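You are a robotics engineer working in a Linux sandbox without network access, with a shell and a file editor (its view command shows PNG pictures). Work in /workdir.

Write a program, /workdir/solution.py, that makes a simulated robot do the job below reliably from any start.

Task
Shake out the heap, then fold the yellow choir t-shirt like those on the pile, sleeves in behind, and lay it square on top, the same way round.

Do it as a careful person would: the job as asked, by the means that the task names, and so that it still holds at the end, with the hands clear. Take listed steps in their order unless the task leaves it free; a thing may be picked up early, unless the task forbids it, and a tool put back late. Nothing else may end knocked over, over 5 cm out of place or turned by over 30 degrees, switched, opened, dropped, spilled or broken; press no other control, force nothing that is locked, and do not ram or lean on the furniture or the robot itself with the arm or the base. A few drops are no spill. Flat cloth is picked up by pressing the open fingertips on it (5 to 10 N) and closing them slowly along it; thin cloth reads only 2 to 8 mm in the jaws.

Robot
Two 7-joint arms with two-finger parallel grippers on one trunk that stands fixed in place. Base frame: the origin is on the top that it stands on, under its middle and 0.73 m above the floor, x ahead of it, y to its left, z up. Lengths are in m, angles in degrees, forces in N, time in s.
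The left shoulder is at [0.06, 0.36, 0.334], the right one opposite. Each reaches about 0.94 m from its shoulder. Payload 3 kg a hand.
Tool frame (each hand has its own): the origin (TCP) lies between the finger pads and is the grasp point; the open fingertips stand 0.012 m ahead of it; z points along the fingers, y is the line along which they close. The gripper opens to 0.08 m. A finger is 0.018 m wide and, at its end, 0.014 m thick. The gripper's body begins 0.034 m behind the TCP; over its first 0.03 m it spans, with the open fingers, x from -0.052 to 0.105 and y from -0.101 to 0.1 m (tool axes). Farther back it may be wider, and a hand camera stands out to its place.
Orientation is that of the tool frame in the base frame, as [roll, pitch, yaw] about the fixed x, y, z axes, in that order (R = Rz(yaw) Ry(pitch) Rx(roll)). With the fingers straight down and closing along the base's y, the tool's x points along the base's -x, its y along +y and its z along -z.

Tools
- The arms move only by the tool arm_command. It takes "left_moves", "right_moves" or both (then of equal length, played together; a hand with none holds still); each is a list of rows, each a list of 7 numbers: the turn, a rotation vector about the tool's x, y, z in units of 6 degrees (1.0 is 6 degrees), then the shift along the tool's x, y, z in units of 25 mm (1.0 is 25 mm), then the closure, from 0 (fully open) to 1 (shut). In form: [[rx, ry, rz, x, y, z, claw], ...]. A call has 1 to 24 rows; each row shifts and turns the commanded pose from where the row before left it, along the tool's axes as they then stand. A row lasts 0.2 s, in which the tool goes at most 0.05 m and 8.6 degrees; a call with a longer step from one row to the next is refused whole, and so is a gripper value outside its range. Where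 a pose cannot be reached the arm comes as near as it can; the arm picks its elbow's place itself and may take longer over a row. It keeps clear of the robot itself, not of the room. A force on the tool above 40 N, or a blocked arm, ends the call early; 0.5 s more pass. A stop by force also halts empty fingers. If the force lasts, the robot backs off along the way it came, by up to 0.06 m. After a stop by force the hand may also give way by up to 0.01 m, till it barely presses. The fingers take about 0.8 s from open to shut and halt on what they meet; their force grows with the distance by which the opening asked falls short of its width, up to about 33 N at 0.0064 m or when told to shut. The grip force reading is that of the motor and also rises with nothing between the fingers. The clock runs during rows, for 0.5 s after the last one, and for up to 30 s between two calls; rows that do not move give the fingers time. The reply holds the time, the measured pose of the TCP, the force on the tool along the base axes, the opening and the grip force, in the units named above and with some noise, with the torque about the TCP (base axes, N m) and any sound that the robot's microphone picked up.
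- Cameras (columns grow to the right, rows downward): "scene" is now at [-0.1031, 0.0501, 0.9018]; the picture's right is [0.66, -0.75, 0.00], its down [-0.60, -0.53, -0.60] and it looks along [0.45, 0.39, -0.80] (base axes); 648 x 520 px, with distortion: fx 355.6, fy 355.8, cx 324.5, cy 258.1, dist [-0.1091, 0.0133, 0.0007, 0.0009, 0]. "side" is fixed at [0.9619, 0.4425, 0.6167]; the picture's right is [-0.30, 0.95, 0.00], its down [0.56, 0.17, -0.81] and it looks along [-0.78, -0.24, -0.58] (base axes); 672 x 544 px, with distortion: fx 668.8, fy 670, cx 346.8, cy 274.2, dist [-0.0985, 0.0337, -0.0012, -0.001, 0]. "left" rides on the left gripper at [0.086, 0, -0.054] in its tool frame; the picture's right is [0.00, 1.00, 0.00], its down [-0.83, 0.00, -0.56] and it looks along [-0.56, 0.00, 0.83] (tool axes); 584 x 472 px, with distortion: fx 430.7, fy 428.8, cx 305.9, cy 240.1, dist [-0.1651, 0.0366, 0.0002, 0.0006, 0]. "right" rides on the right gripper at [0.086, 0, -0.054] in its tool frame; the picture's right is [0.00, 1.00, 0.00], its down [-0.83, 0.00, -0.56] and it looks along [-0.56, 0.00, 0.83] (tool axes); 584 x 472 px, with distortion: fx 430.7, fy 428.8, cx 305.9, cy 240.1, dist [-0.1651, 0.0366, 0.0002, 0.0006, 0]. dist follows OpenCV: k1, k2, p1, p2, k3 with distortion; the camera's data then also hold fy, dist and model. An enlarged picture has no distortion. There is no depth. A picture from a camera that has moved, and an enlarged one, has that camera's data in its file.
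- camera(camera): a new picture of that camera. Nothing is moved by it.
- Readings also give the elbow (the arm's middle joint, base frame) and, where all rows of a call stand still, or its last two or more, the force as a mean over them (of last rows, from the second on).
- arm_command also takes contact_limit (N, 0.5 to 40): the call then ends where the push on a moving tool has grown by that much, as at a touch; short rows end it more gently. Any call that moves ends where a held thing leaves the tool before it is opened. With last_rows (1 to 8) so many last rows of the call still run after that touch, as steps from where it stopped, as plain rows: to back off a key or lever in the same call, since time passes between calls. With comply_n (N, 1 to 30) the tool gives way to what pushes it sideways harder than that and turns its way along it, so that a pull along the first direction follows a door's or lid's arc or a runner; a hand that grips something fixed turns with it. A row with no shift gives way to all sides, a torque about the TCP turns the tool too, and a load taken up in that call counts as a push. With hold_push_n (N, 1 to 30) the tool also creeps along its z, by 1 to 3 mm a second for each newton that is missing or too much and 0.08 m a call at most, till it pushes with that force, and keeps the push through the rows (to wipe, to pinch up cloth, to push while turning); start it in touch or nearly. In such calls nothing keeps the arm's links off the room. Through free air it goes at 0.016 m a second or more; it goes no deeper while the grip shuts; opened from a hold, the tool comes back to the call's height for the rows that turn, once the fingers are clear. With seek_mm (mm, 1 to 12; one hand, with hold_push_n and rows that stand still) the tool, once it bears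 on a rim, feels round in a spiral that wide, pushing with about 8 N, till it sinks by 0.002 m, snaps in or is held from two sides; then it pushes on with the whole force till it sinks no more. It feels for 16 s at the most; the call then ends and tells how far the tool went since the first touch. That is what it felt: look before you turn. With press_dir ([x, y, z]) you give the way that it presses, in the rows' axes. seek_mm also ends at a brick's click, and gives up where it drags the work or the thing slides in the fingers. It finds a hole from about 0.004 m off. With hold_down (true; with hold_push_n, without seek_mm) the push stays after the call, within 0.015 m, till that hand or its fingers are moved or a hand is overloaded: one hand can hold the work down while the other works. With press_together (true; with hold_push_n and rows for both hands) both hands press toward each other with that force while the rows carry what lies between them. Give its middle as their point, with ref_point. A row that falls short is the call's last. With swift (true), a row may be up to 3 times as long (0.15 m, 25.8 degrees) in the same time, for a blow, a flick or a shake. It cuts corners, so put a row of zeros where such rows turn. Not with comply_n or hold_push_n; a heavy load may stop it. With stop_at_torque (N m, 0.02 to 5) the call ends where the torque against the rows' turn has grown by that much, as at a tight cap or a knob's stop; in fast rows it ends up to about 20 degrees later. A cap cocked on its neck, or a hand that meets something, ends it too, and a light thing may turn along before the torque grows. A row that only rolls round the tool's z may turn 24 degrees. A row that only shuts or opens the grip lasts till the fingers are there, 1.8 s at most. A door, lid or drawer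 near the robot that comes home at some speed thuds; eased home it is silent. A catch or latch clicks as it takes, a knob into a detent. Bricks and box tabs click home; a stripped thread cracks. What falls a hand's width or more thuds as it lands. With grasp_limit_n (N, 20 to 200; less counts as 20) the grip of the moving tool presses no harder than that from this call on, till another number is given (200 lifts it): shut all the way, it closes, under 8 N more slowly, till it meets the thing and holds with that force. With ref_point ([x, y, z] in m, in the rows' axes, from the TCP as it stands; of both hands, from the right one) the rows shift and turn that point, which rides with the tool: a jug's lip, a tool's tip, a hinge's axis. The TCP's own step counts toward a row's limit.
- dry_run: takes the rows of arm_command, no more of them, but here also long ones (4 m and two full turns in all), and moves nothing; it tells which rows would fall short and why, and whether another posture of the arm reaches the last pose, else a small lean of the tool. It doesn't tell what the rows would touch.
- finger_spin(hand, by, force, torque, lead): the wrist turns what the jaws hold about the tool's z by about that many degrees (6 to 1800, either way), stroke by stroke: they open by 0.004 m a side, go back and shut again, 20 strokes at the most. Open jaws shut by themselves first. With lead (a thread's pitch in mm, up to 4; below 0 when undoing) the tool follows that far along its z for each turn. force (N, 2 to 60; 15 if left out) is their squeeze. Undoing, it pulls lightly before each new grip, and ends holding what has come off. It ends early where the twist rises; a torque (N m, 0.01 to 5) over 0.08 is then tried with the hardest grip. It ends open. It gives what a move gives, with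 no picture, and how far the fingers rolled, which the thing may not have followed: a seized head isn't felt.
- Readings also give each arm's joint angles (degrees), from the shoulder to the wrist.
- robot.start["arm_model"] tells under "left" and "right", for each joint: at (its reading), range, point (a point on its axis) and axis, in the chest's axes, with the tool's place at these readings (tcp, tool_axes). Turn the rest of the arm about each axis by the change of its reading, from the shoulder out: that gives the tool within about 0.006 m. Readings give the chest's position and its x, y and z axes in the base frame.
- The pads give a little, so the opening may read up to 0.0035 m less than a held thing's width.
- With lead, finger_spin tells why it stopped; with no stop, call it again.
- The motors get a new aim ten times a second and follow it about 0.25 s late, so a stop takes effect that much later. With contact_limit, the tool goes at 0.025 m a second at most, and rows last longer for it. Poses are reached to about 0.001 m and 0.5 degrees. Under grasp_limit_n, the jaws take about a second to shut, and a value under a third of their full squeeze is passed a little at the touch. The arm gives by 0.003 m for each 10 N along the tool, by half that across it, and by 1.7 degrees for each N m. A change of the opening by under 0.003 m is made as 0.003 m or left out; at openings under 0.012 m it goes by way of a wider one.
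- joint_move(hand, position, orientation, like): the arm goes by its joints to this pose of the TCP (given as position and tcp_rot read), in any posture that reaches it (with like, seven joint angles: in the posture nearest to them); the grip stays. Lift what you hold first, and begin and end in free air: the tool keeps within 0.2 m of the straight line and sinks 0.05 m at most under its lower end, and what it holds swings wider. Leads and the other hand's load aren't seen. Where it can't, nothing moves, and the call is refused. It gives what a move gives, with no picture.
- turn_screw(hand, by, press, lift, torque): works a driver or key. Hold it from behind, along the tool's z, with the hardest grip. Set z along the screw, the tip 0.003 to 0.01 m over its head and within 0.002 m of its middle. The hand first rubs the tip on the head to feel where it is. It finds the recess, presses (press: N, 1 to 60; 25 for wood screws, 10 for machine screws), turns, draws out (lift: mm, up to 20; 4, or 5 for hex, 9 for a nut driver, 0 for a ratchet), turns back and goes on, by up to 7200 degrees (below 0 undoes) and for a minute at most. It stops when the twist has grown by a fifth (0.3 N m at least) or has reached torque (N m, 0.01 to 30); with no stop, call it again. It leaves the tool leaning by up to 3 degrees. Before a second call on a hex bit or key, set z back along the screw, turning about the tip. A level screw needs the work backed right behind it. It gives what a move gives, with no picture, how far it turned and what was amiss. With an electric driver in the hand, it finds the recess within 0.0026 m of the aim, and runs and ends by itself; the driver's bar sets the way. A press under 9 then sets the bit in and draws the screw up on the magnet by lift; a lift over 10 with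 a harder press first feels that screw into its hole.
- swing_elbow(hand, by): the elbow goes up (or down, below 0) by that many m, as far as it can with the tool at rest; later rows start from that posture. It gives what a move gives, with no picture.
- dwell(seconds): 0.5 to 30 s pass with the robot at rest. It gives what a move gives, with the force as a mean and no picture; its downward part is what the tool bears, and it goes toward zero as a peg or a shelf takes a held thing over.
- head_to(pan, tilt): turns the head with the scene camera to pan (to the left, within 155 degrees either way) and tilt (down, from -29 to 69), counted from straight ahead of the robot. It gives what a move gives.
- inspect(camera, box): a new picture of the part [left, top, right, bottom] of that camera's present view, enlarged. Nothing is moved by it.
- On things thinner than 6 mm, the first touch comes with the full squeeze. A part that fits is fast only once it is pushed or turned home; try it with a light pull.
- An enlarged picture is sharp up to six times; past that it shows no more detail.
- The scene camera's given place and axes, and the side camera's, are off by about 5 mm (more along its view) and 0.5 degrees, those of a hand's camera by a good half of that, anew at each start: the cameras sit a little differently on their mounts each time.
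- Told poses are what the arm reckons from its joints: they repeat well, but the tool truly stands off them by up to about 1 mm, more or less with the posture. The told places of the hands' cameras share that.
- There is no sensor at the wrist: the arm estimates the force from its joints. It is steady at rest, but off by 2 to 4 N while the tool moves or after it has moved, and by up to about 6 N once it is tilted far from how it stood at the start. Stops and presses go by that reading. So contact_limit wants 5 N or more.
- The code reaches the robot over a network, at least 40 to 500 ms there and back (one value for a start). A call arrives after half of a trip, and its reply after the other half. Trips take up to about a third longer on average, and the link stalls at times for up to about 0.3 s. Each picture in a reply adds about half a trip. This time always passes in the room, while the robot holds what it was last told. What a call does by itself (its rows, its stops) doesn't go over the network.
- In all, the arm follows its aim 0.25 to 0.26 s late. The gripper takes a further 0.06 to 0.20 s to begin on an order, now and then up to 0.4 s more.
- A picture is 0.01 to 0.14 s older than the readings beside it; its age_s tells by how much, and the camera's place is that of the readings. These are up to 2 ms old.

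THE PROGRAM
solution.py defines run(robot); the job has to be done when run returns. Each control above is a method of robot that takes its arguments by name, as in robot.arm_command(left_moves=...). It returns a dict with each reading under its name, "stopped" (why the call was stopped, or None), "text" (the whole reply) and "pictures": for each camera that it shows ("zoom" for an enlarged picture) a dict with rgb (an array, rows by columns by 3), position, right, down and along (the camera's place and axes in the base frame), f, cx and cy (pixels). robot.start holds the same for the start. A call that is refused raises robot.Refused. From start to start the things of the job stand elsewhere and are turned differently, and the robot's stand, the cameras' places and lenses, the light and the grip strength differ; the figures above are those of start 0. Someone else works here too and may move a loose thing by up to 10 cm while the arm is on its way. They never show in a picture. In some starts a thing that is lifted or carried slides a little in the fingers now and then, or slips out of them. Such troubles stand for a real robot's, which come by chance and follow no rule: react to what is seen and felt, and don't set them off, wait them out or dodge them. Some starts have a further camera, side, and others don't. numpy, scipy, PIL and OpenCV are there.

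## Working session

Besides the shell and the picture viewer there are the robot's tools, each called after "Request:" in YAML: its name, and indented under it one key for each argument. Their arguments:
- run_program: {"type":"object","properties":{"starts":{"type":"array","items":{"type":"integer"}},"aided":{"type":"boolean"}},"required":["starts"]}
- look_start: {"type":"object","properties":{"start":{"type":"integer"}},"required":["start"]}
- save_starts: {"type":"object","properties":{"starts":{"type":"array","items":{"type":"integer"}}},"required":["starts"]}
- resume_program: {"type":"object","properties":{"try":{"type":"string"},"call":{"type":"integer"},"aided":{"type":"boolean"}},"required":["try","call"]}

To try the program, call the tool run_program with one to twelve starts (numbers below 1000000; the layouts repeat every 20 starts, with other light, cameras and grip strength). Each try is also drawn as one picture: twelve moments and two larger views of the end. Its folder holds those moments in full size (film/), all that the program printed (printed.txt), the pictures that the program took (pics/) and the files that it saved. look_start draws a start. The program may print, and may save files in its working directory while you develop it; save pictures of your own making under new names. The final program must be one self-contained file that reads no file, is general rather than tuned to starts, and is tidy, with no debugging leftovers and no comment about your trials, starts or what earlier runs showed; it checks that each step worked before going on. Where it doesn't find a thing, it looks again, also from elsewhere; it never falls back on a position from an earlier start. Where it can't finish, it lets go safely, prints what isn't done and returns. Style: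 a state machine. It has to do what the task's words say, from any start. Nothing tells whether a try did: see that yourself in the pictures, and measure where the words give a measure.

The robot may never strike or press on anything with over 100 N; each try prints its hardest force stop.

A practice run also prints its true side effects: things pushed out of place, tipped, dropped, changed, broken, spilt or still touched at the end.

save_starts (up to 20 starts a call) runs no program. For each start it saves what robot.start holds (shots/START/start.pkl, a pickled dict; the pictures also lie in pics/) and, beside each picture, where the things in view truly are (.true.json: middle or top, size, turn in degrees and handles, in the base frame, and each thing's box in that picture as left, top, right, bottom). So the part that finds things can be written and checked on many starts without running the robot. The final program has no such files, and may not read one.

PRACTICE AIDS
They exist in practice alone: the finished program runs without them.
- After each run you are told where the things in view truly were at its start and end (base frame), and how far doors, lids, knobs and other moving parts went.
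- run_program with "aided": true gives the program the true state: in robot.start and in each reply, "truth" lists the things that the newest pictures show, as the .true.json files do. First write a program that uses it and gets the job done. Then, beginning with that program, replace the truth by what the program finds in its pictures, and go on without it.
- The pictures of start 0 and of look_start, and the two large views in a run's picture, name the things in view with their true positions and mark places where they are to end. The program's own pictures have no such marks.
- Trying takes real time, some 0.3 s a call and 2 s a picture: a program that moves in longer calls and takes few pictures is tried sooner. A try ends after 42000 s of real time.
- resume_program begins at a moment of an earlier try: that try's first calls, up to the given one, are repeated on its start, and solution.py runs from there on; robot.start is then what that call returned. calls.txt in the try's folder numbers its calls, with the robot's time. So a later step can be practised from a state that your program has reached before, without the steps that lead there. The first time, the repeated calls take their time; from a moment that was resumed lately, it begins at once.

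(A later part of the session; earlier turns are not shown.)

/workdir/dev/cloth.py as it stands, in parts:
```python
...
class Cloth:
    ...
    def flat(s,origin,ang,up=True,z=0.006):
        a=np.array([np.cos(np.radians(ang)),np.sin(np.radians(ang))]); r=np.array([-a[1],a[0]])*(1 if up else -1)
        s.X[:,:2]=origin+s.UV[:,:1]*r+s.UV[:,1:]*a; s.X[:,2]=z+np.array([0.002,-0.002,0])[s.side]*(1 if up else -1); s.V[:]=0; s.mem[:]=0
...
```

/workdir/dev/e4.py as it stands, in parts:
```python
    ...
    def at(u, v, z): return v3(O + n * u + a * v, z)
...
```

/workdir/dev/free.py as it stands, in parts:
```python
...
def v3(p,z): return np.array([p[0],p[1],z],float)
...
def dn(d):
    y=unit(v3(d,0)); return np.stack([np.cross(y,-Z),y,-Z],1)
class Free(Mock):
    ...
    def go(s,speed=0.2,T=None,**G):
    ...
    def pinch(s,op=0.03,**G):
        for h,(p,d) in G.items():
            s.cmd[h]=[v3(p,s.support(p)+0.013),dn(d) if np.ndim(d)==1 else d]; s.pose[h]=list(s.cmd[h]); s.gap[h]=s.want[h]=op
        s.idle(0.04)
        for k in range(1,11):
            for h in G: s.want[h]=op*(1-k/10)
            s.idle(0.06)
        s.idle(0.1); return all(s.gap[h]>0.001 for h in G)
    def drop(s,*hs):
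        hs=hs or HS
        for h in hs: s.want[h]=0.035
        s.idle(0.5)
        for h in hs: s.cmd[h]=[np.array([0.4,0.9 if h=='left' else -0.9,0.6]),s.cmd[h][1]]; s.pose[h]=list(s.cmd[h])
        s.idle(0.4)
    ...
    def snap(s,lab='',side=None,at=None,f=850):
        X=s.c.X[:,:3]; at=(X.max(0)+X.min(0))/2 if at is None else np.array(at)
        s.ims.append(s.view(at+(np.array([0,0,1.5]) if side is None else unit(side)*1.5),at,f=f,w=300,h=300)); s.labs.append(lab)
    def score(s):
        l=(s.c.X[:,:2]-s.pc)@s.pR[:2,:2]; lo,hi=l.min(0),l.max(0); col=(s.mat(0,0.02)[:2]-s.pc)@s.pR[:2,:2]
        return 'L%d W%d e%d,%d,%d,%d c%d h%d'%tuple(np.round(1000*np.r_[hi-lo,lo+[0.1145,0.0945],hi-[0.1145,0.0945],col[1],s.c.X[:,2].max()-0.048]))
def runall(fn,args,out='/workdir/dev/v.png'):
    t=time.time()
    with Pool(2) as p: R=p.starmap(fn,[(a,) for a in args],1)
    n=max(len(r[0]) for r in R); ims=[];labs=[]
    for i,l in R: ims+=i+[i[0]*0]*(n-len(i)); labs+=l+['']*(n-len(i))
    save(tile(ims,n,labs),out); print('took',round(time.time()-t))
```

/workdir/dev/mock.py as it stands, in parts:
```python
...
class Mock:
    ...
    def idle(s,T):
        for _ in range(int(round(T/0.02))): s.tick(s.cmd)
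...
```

View /workdir/dev/v.png

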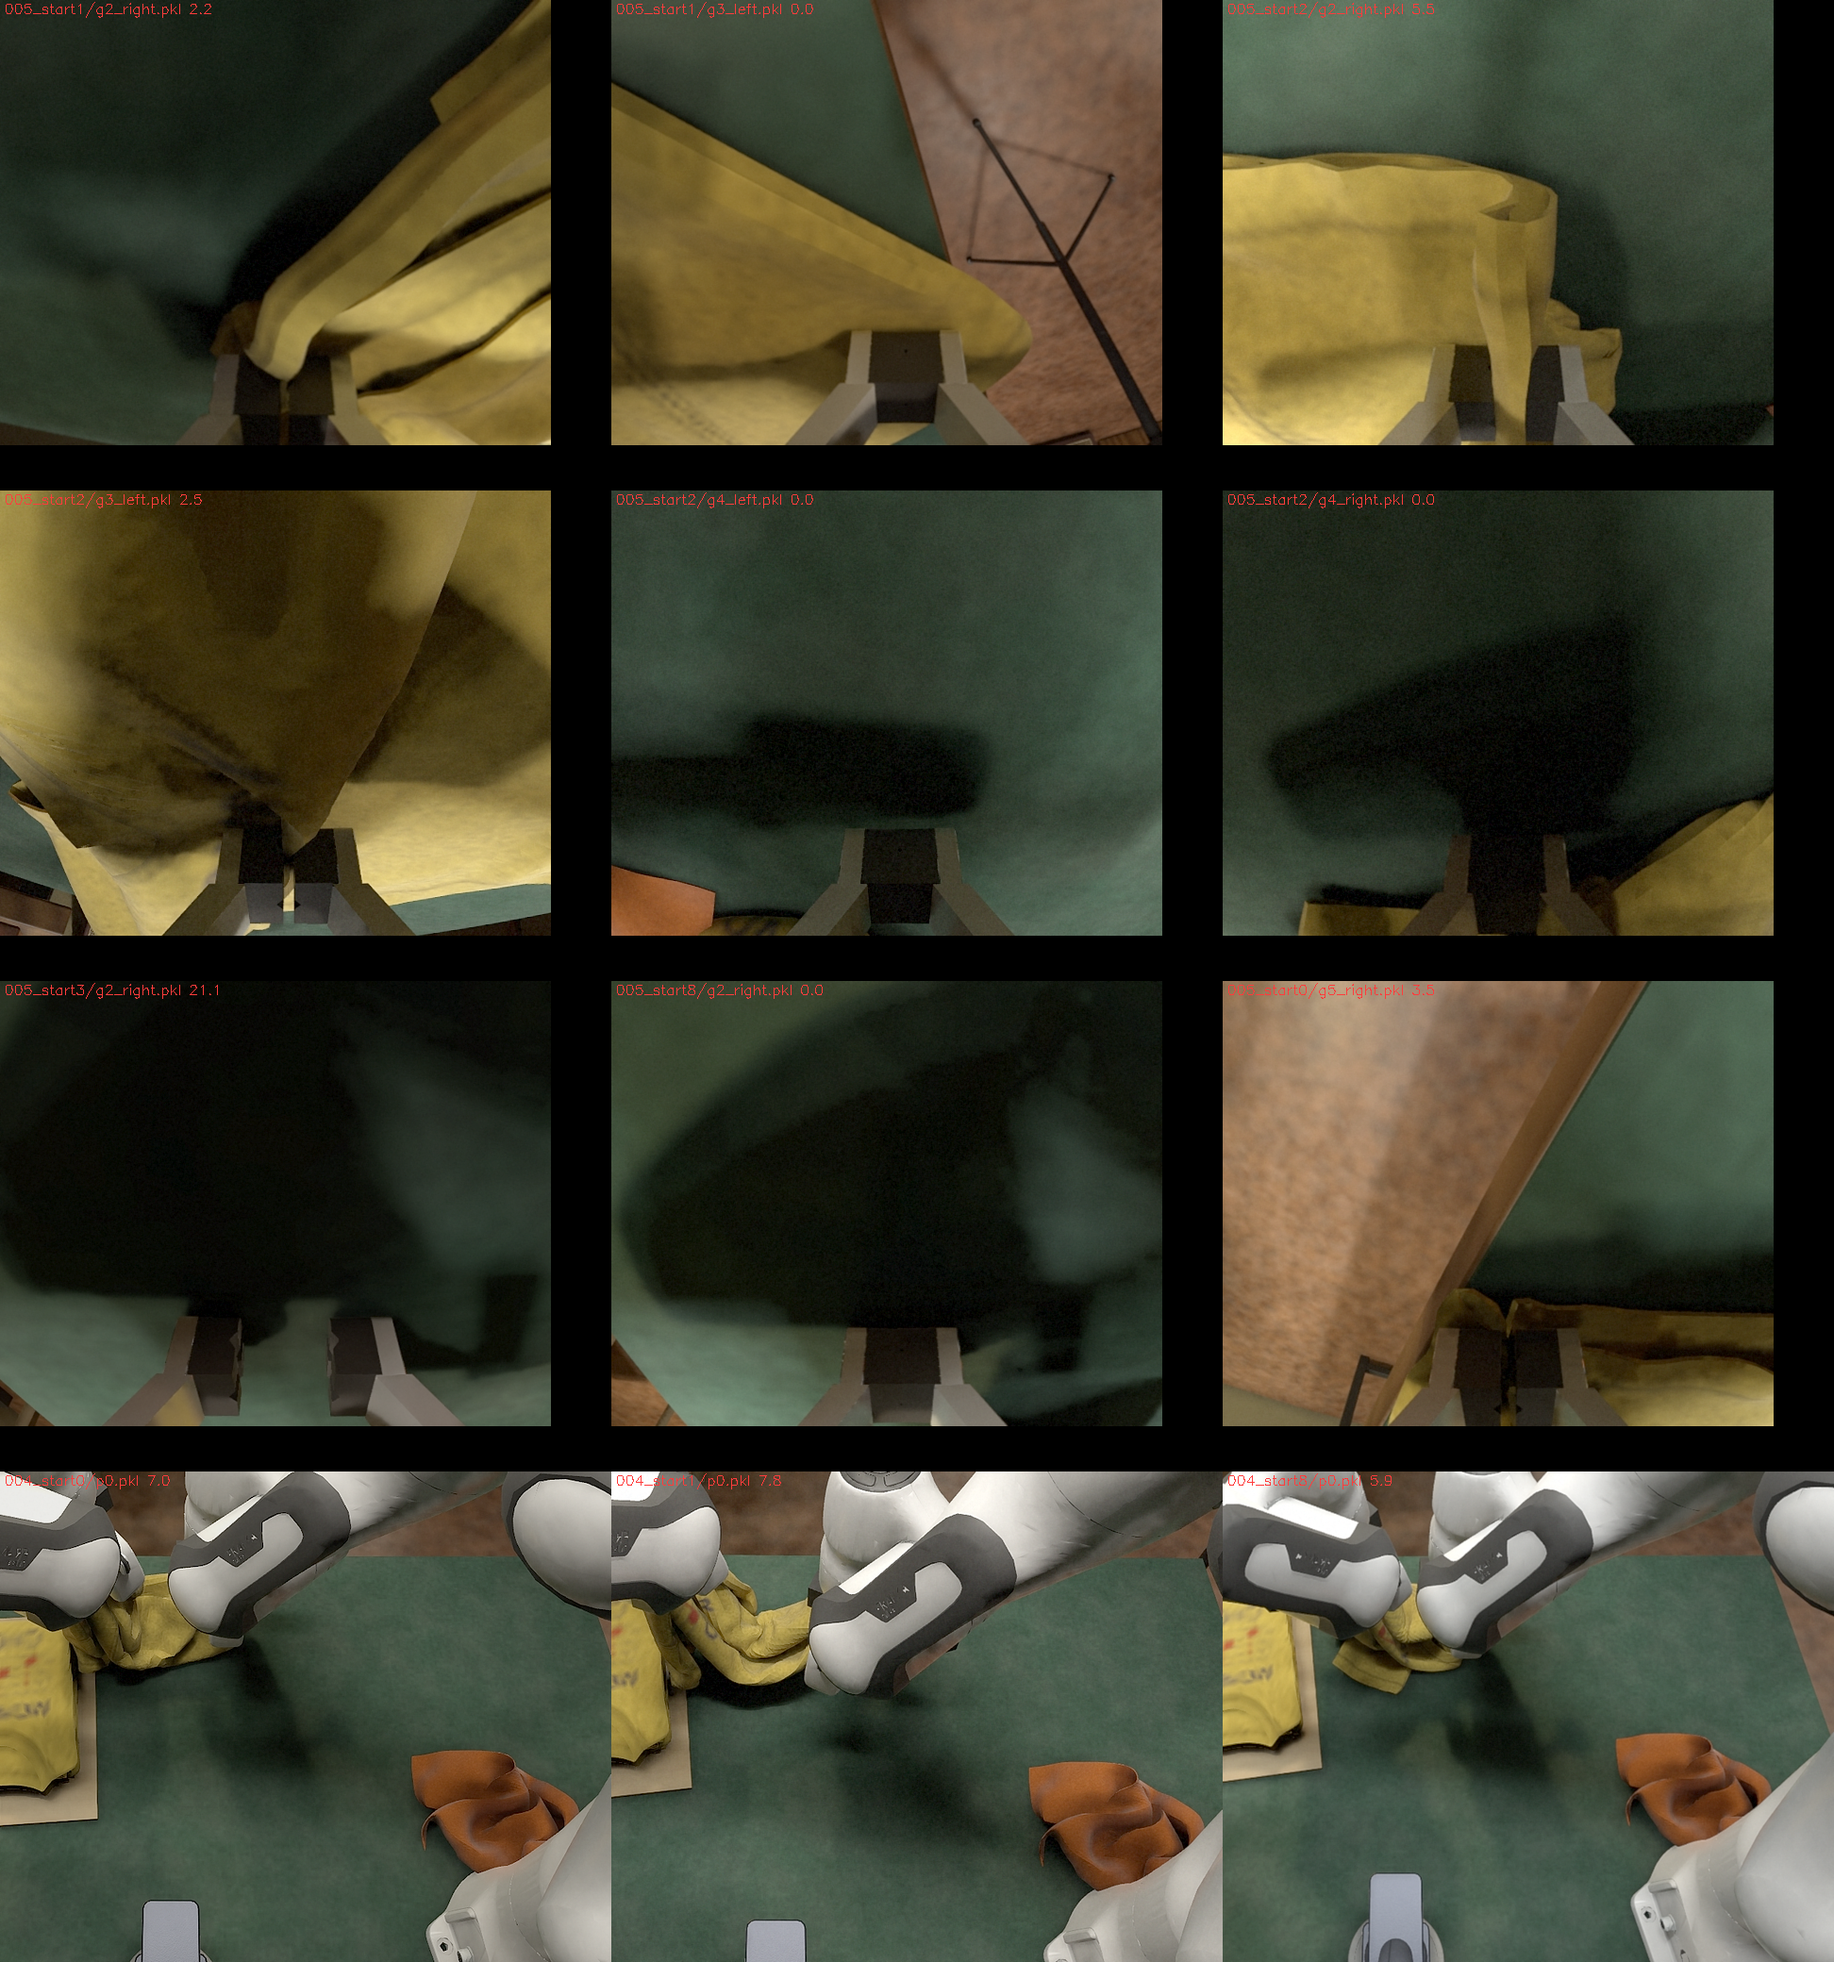

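```bash
cd /tmp/m; cat > f2.py <<'E'
import sys; sys.path.insert(0,'/workdir/dev')
from free import *
O=np.array([0.35,-0.05]); at=lambda u,v,z=0:np.array([O[0]+u,O[1]-v,z])
def sides(s,w=0.099):
    for sg in(-1,1):
        (us,vs),(uh,vh)=(0.232,0.112),(0.148,0.405)
        s.pinch(left=(at(sg*us,vs),[1,0]),right=(at(sg*uh,vh),[1,0]))
        arc=lambda u,v,th:at(sg*(w+(u-w)*np.cos(np.radians(th))),v,0.018+(u-w)*np.sin(np.radians(th))*0.7)
        s.go(speed=0.12,left=[arc(us,vs,t) for t in range(30,181,30)],right=[arc(uh,vh,t) for t in range(30,181,30)]); s.drop()
    s.snap('side',at=at(0,0.2))
def hem(s,u,vf,op=0.045):
    s.pinch(op,left=(at(-u,0.41),[0,1]),right=(at(u,0.41),[0,1])); r=0.40-vf
    arc=lambda u,th:at(u,vf+r*np.cos(np.radians(th)),0.025+r*np.sin(np.radians(th))*0.7)
    s.go(speed=0.15,left=[arc(-u,t) for t in range(30,181,30)],right=[arc(u,t) for t in range(30,181,30)]); s.drop(); s.snap('half',at=at(0,0.2))
def trial(V):
    s=Free(0,heap=False,wide=True,layers='all',**V.get('k',{})); s.c.flat(O,-90,up=False); s.idle(0.3)
    P=lambda a,u,z:v3(s.pc+s.pR[:2,:2]@[a,u],z); R=dn(s.pR[:2,0]); U=[-0.075,0.075]; m=V['m']
    sides(s)
    both=lambda f,**k:s.go(**k,**{h:f(u) for h,u in zip(HS,U)})
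    if m==1:
        s.snap(); s.pinch(0.045,**{h:(at(u,0.032),[0,1]) for h,u in zip(HS,U)})
        both(lambda u:[at(u,0.1,0.2),at(u,0.25,0.42),at(u,0.25,0.5)]); s.snap('hang',side=[0.6,-1,0.3])
        both(lambda u:[(P(-0.08,u,0.5),dn(-s.pR[:2,0])),P(-0.08,u,0.45),P(0.05,u,0.37),P(0.13,u,0.26)]); s.snap('hang',side=[-0.6,-1,0.3])
        both(lambda u:[P(0.0,u,0.19),P(-0.09,u,0.08)])
    if m==2:
        hem(s,0.075,0.225); s.pinch(0.05,**{h:(at(u,0.04),[0,1]) for h,u in zip(HS,U)})
        both(lambda u:[at(u,0.08,0.13),at(u,0.15,0.26),at(u,0.15,0.32)]); s.snap('hang',side=[0.6,-1,0.3])
        both(lambda u:[(P(0.11,u,0.32),dn(-s.pR[:2,0])),P(0.11,u,0.25)]); s.snap('hang',side=[-0.6,-1,0.3])
        both(lambda u:[P(0.02,u,0.21),P(-0.05,u,0.14),P(-0.085,u,0.075)])
    if m==3:
        hem(s,0.075,0.225); v=O[1]-s.c.X[:,1].min()-0.012; s.pinch(0.05,**{h:(at(u,v),[0,1]) for h,u in zip(HS,U)})
        both(lambda u:[at(u,v-0.05,0.13),at(u,v-0.12,0.26),at(u,v-0.12,0.32)]); s.snap('hang',side=[0.6,-1,0.3])
        both(lambda u:[(P(-0.115,u,0.32),dn(-s.pR[:2,0])),P(-0.115,u,0.26)]); s.snap('hang',side=[-0.6,-1,0.3])
        both(lambda u:[P(-0.03,u,0.22),P(0.05,u,0.15),P(0.09,u,0.075)])
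    s.drop(); s.snap(s.score(),f=1400,at=v3(s.pc,0.05)); s.snap('',side=[0.3,-1,0.5],f=1400)
    return s.ims,s.labs
if __name__=='__main__': runall(trial,[dict(m=m,k=dict(bend=b)) for m in(1,2,3) for b in(0.012,0.017)])
E
python f2.py
```

```text
took 46
```

View /workdir/dev/v.png

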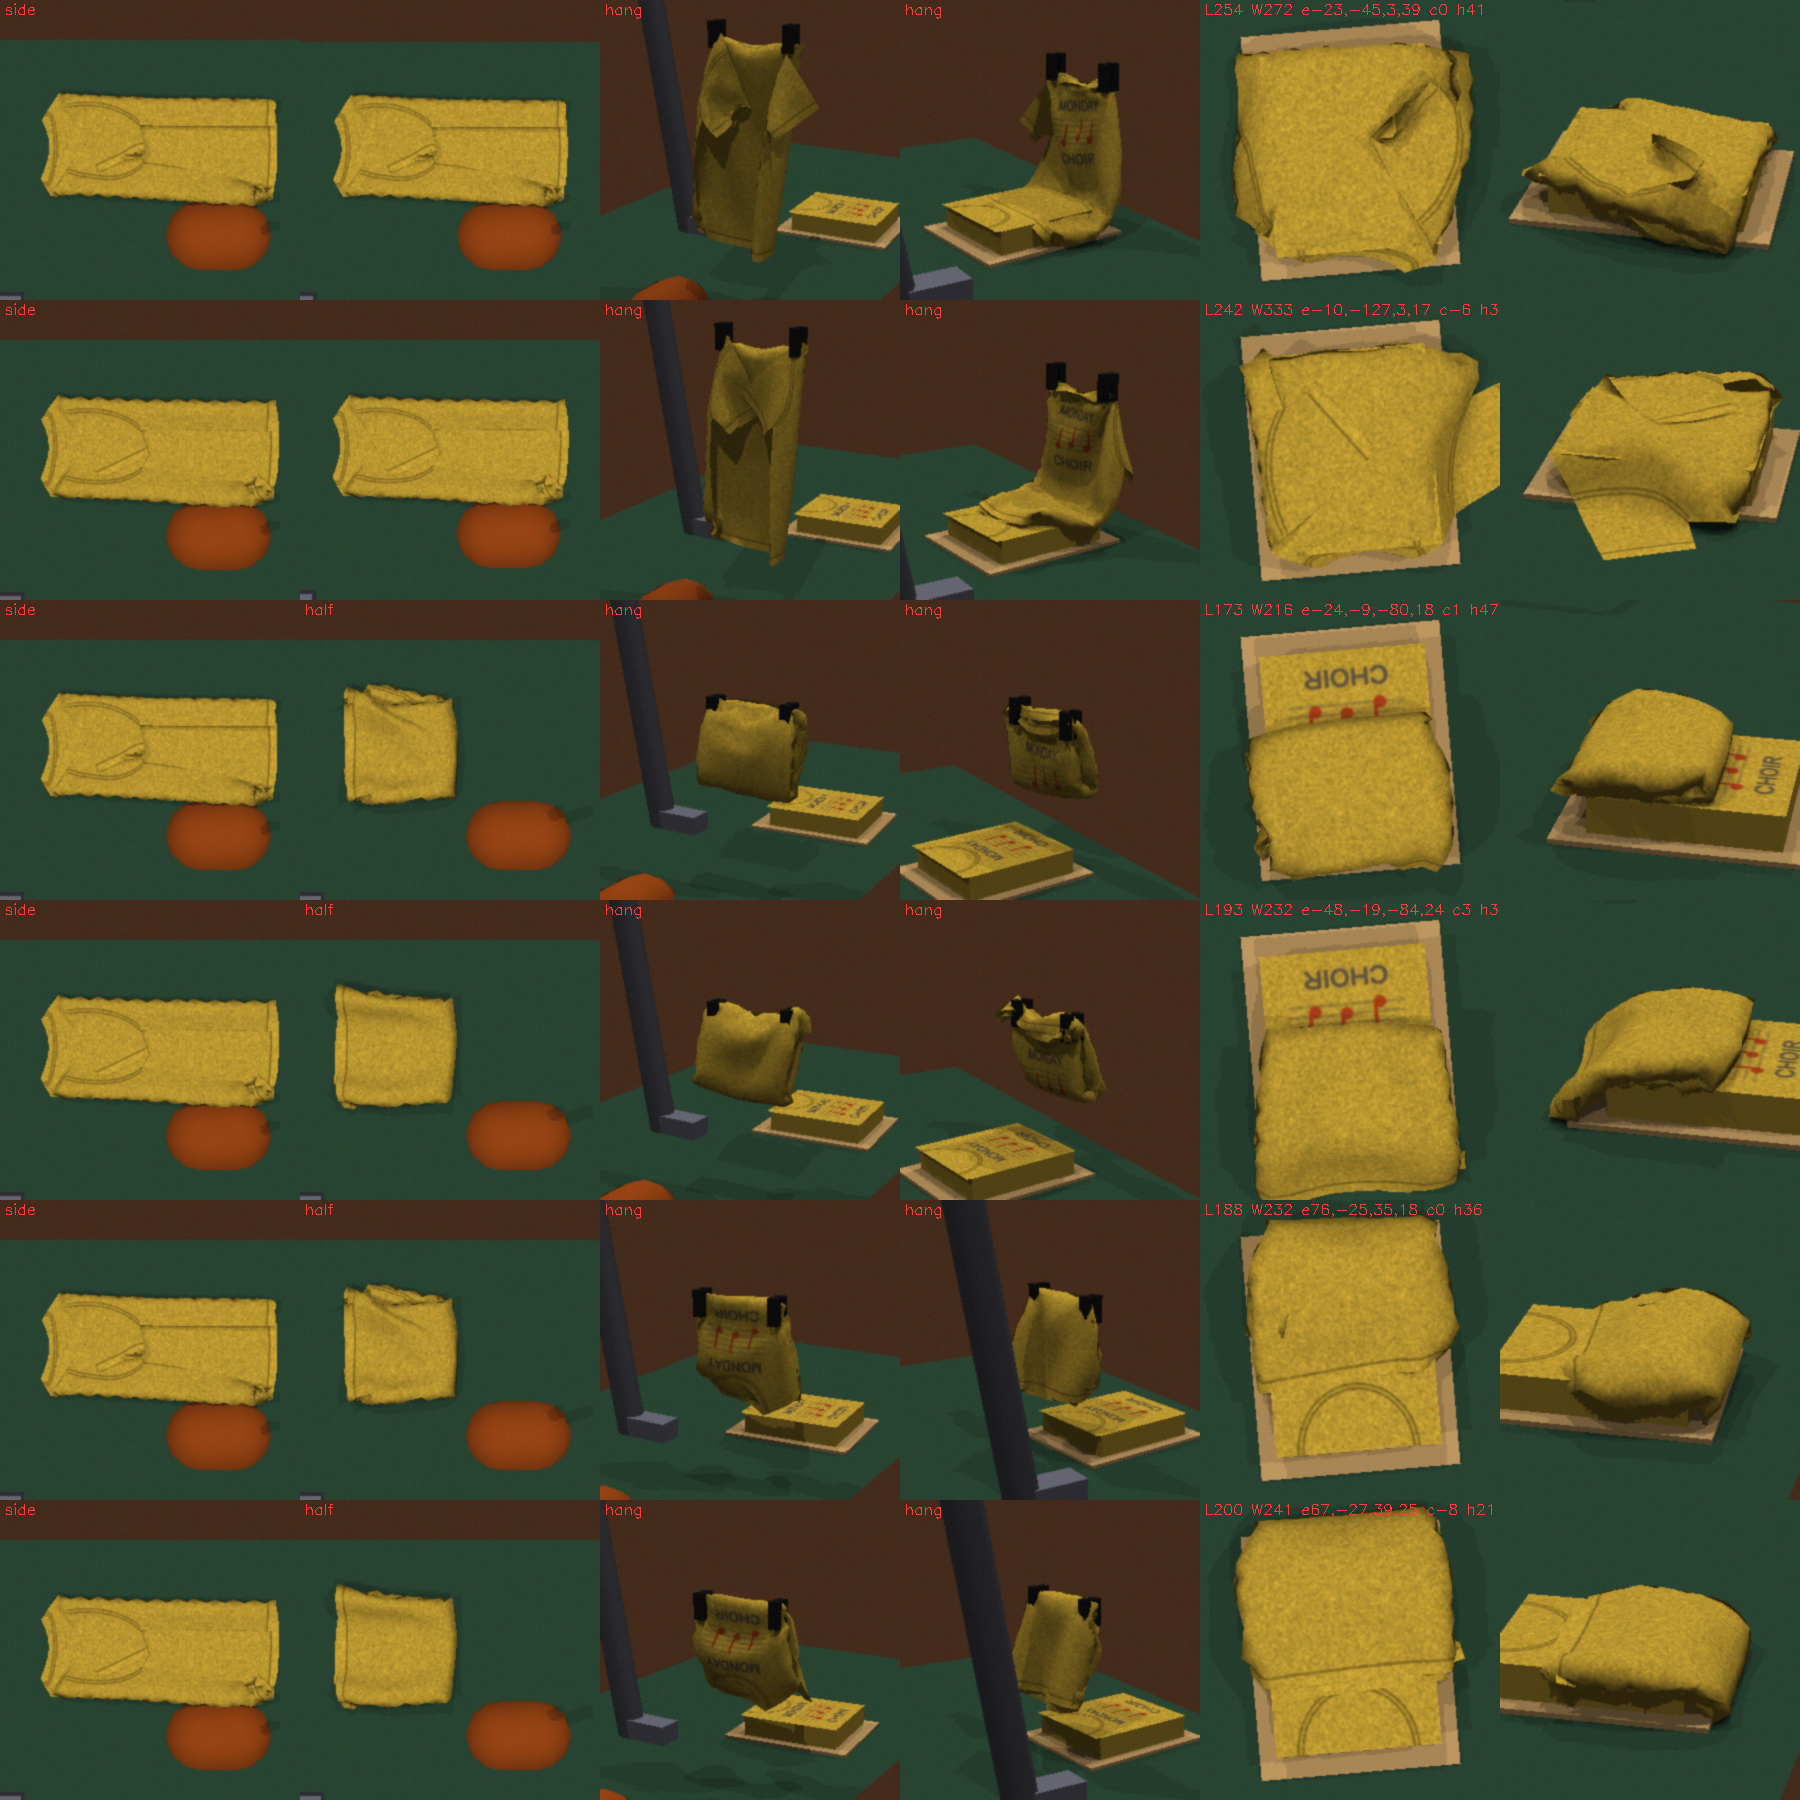

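```bash
cd /tmp/m; cat > f3.py <<'E'
import sys; sys.path.insert(0,'/workdir/dev')
from free import *
O=np.array([0.30,-0.05]); at=lambda u,v,z=0:np.array([O[0]+u,O[1]-v,z])
def ninja(s,V):
    w=V.get('w',0.09); vs=(0.036,0.406)
    s.pinch(0.04,**{h:(at(w,v),[1,0]) for h,v in zip(HS,vs)})
    both=lambda W,**k:s.go(**k,**{h:[at(u,v,z) for u,z in W] for h,v in zip(HS,vs)})
    both([(w,0.2),(0.08,0.42)]); s.idle(0.6); s.snap('hang',side=[0.6,-1,0.3])
    both(V['path'][0],speed=0.12); s.snap('mid',side=[0.1,-1,0.2])
    both(V['path'][1],speed=0.12); s.drop(); s.snap('strip',at=at(0,0.2))
def cross(s,V):
    P=lambda a,u,z:v3(s.pc+s.pR[:2,:2]@[a,u],z)
    X=s.c.X; top=X[:,1].max(); vf=O[1]-top+V.get('vf',0.235); k=abs(O[1]-X[:,1]-vf)<0.02; lo,hi=X[k,0].min()-O[0],X[k,0].max()-O[0]
    U=[hi-0.012,lo+0.012]; hw=(hi-lo)/2-0.012
    s.pinch(0.04,**{h:(at(u,vf),[0,1]) for h,u in zip(HS,U)})
    s.go(**{h:[at(u,vf,0.32)] for h,u in zip(HS,U)}); s.snap('hang w%.3f'%(hi-lo),side=[0.6,-1,0.3])
    s.go(**{h:[(P(-0.125,u,0.32),dn(-s.pR[:2,0])),P(-0.125,u,0.28),P(-0.05,u,0.255),P(0.02,u,0.21),P(0.075,u,0.14),P(0.10,u,0.08)] for h,u in zip(HS,(hw,-hw))})
    s.drop(); s.snap(s.score(),f=1400,at=v3(s.pc,0.05))
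def trial(V):
    s=Free(0,heap=False,wide=True,layers='all',**V.get('k',{})); s.c.flat(O,-90,up=True); s.idle(0.3)
    ninja(s,V); cross(s,V)
    return s.ims,s.labs
p1=[[(0.08,0.345),(-0.03,0.27),(-0.12,0.2)],[(-0.05,0.185),(0.03,0.13),(0.085,0.03)]]
p2=[[(0.08,0.345),(-0.05,0.26),(-0.14,0.17)],[(-0.05,0.17),(0.03,0.12),(0.085,0.03)]]
if __name__=='__main__': runall(trial,[dict(path=p,k=dict(bend=b)) for p in(p1,p2) for b in(0.012,0.015,0.019)])
E
python f3.py
```

```text
took 35
```

View /workdir/dev/v.png

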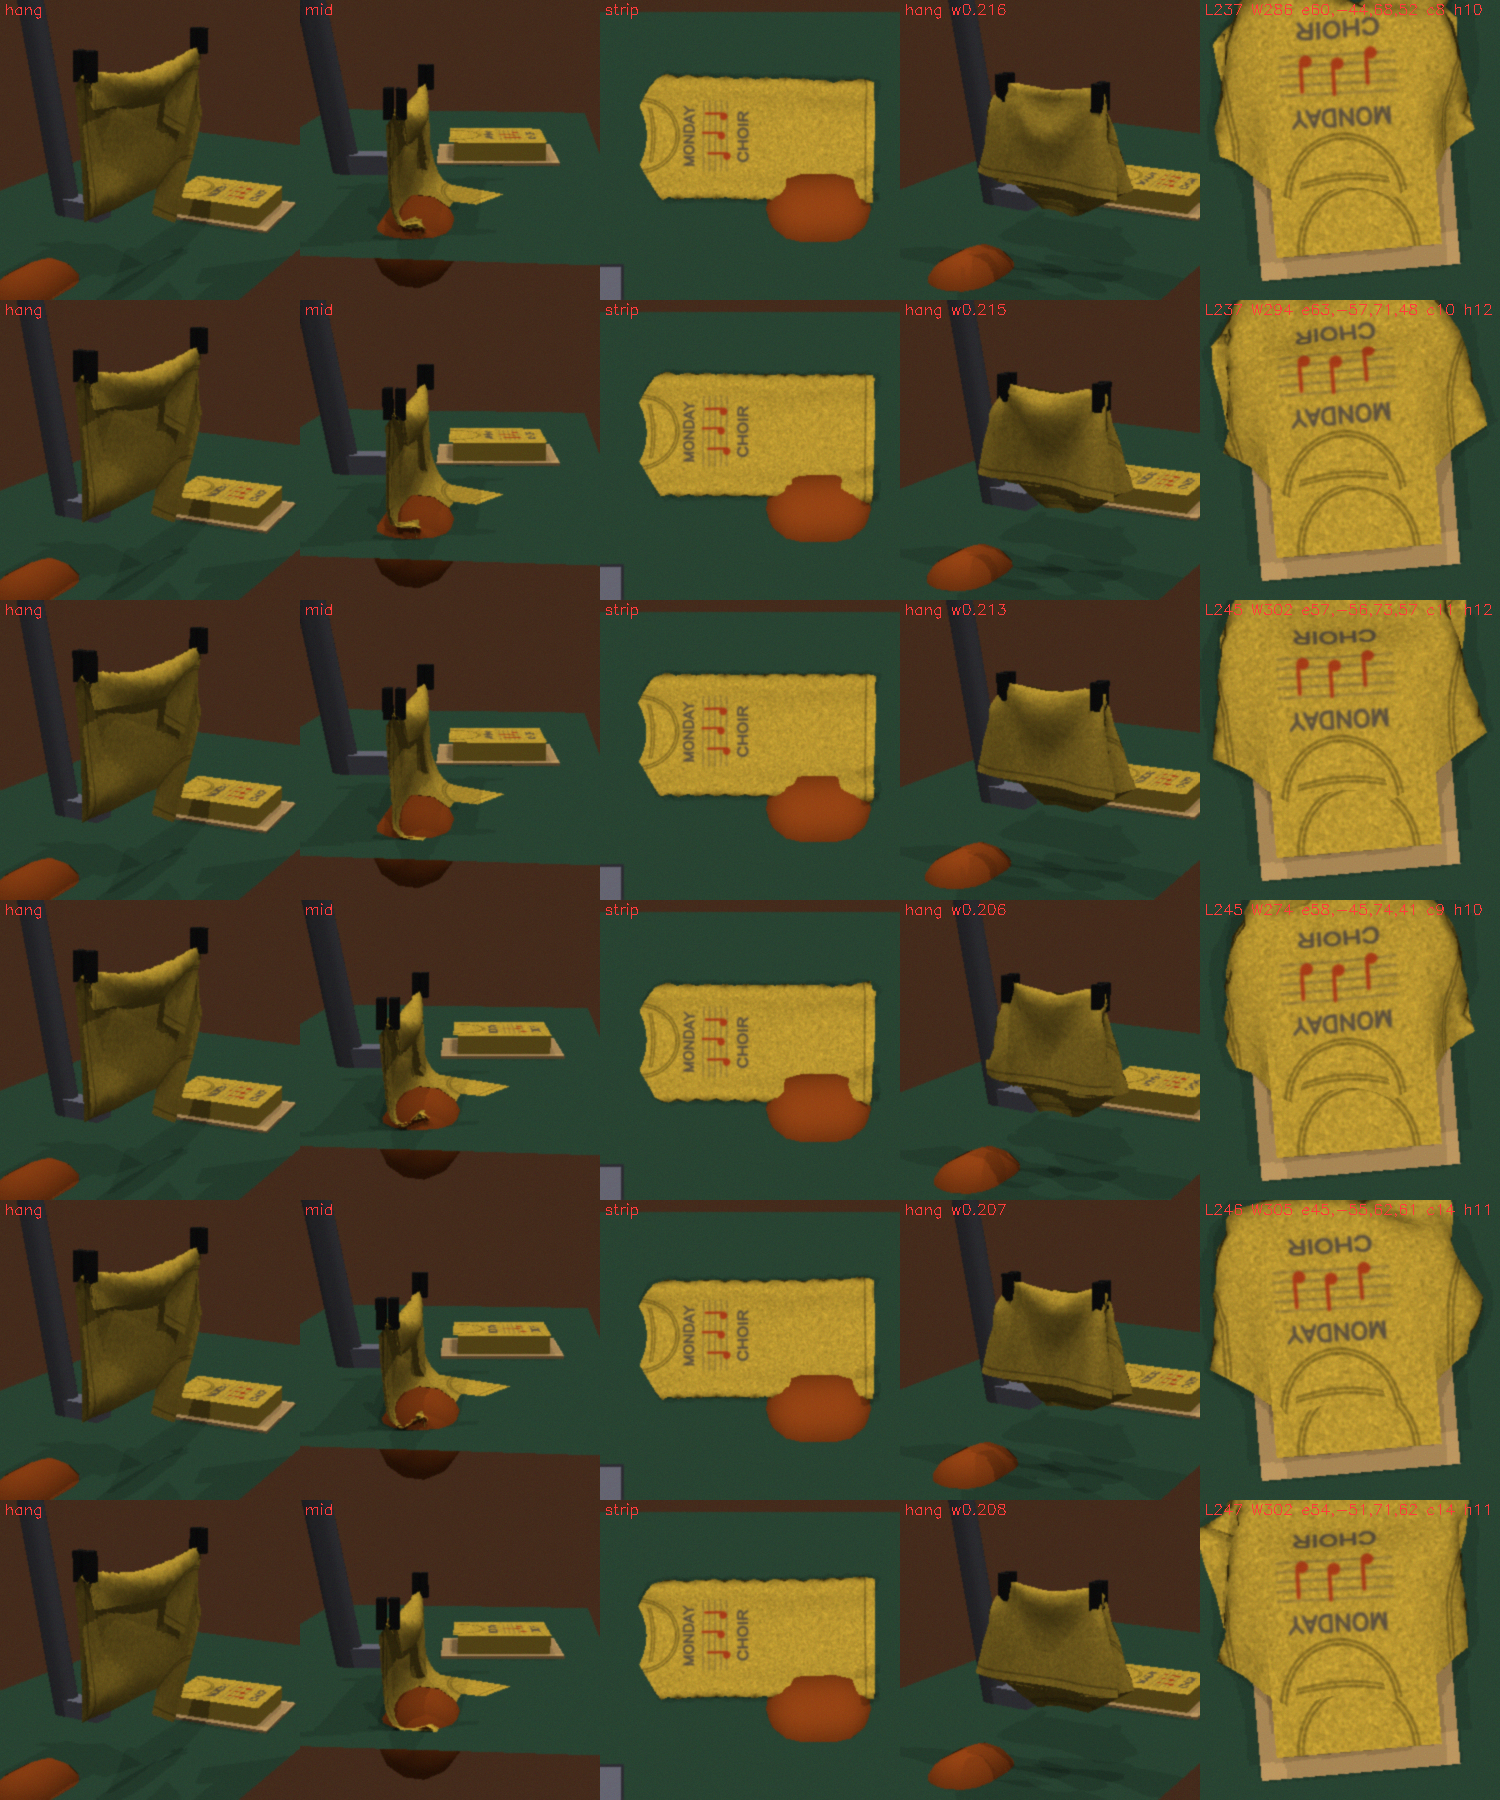

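```bash
cd /workdir; ls; ls dev runs; wc -l dev/*.py; cat dev/lib0.py
```

```text
dev
pics
runs
shots
solution.py
start0
dev:
cloth.py
collide.py
e1.py
e2.py
e3.py
e4.py
free.py
heaps
jit.py
kin.py
lg.py
lib0.py
lib1.py
m_scene0.png
m_scene1.png
m_side0.png
m_side1.png
matplotlib_free.py
mock.py
mock0.py
render.py
v.png
v2.png
vis.py

runs:
002_start0
003_start1
003_start10
003_start12
003_start13
003_start15
003_start18
003_start19
003_start2
003_start3
003_start5
003_start6
003_start7
004_start0
004_start1
004_start2
004_start3
004_start6
004_start8
005_start0
005_start1
005_start2
005_start3
005_start6
005_start8
  273 dev/cloth.py
   12 dev/collide.py
   27 dev/e1.py
   13 dev/e2.py
  110 dev/e3.py
  135 dev/e4.py
   58 dev/free.py
  202 dev/jit.py
   43 dev/kin.py
   12 dev/lg.py
   93 dev/lib0.py
   49 dev/lib1.py
    4 dev/matplotlib_free.py
  162 dev/mock.py
   35 dev/mock0.py
   84 dev/render.py
   41 dev/vis.py
 1353 total
import time, pickle
import numpy as np
import cv2
from scipy.spatial.transform import Rotation as Rot, Slerp

HANDS = ("left", "right")

def down(yaw=0.0, pitch=0.0, roll=0.0):
    """Fingers down, turned by yaw about z; pitch>0 leans the fingertips forward (+x before yaw)."""
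    return (Rot.from_euler("z", yaw, degrees=True) * Rot.from_euler("y", -pitch, degrees=True)
            * Rot.from_euler("x", roll, degrees=True) * Rot.from_matrix(np.diag([-1.0, 1.0, -1.0])))

class Bot:
    def __init__(self, robot):
        self.r = robot
        self.last = robot.start
        self.claw = {h: float(np.clip(1 - self.last[h + "_finger_gap"] / 0.08, 0, 1)) for h in HANDS}
        for h in HANDS:
            if self.claw[h] > 0.8: self.claw[h] = 1.0
            if self.claw[h] < 0.02: self.claw[h] = 0.0
        self.n = 0
        self.cmd = {h: (self.mpos(h), self.mrot(h)) for h in HANDS}
        self.t0 = time.time()
    def pos(self, h): return self.cmd[h][0]
    def rot(self, h): return self.cmd[h][1]
    def mpos(self, h): return np.array(self.last[h + "_position"], float)
    def mrot(self, h): return Rot.from_euler("xyz", self.last[h + "_tcp_rot"], degrees=True)
    def gap(self, h): return self.last[h + "_finger_gap"]
    def force(self, h): return np.array(self.last[h + "_contact_force"], float)
    def note(self, rep):
        if "left_position" in rep and "right_position" in rep: self.last = rep
        else: self.last = {**self.last, **rep}
        return rep
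    def show(self, tag=""):
        L = self.last
        print(f"[{tag}] t={L['time_s']:.1f} real={time.time()-self.t0:.0f} stop={L.get('stopped')}", *[
            f"\n    {h} p={L[h+'_position']} r={L[h+'_tcp_rot']} F={L[h+'_contact_force']} gap={L[h+'_finger_gap']} q={L[h+'_joint angles']}" for h in HANDS], flush=True)
    def rows(self, h, poses):
        p, R = self.pos(h), self.rot(h)
        out = []
        for q, S, c in poses:
            out.append([*(np.degrees((R.inv() * S).as_rotvec()) / 6), *(R.inv().apply(q - p) / 0.025), float(c)])
            p, R = q, S
        return [[float(v) for v in r] for r in out]
    def play(self, paths, **kw):
        n = max(len(v) for v in paths.values())
        paths = {h: list(v) + [v[-1]] * (n - len(v)) for h, v in paths.items()}
        allrows = {h: self.rows(h, v) for h, v in paths.items()}
        for i in range(0, n, 24):
            rep = self.note(self.r.arm_command(**{h + "_moves": v[i:i + 24] for h, v in allrows.items()}, **kw))
            for h, v in paths.items():
                w = v[min(i + 23, n - 1)]
                self.claw[h] = w[2]; self.cmd[h] = (np.array(w[0], float), w[1])
                err = np.linalg.norm(self.mpos(h) - w[0]); er = np.degrees((self.mrot(h).inv() * w[1]).magnitude())
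                if err > 0.008 or er > 3: log("   short", h, np.array(w[0], float), self.mpos(h), er, [l for l in rep["text"].split("\n") if ":" not in l or len(l) > 90])
                if rep["stopped"] or "hold_push_n" in kw: self.cmd[h] = (self.mpos(h), self.mrot(h))
            if rep["stopped"]:
                log("STOPPED", rep["stopped"]); break
        return rep
    def go(self, step=0.045, turn=8.0, hold=0, kw=None, **goals):
        """goals: hand=[(pos, rot or None, claw or None), ...] waypoints, played in step."""
        goals = {h: (g if isinstance(g, list) else [g]) for h, g in goals.items()}
        cur = {h: (self.pos(h), self.rot(h), self.claw[h]) for h in goals}
        paths = {h: [] for h in goals}
        for k in range(max(len(g) for g in goals.values())):
            nxt = {}
            for h, g in goals.items():
                w = tuple(g[min(k, len(g) - 1)]) + (None, None)
                nxt[h] = tuple(cur[h][j] if w[j] is None else w[j] for j in range(3))
                nxt[h] = (np.array(nxt[h][0], float),) + nxt[h][1:]
            n = max(1, *[int(np.ceil(max(np.linalg.norm(nxt[h][0] - cur[h][0]) / step,
                    np.degrees((cur[h][1].inv() * nxt[h][1]).magnitude()) / turn) - 1e-6)) for h in goals])
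            for h in goals:
                (p, R, c), (q, S, d) = cur[h], nxt[h]
                rv = (R.inv() * S).as_rotvec()
                for i in range(1, n + 1):
                    f = i / n
                    paths[h].append((p + (q - p) * f, R * Rot.from_rotvec(rv * f), c + (d - c) * f))
            cur = nxt
        for h in goals: paths[h] += [paths[h][-1]] * hold
        return self.play(paths, **(kw or {}))
    def grip(self, n=1, **claws):
        return self.play({h: [(self.pos(h), self.rot(h), self.claw[h] + (c - self.claw[h]) * (i + 1) / n) for i in range(n)] for h, c in claws.items()})
    def cam(self, name, tag=None):
        rep = self.r.camera(camera=name)
        pic = rep["pictures"][name]
        if tag:
            pickle.dump({"pic": pic, "truth": rep.get("truth"), "read": {k: v for k, v in self.last.items() if k != "pictures"}}, open(f"{tag}_{name}.pkl", "wb"))
        if rep.get("truth") and getattr(self, "verbose", False):
            for t in rep["truth"] if isinstance(rep["truth"], list) else rep["truth"].get("things", []):
                if t["name"].startswith("yellow"): print("   truth", tag, {k: v for k, v in t.items() if k not in ("name", "box")})
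        return pic
    def head(self, pan, tilt): return self.note(self.r.head_to(pan=pan, tilt=tilt))
```

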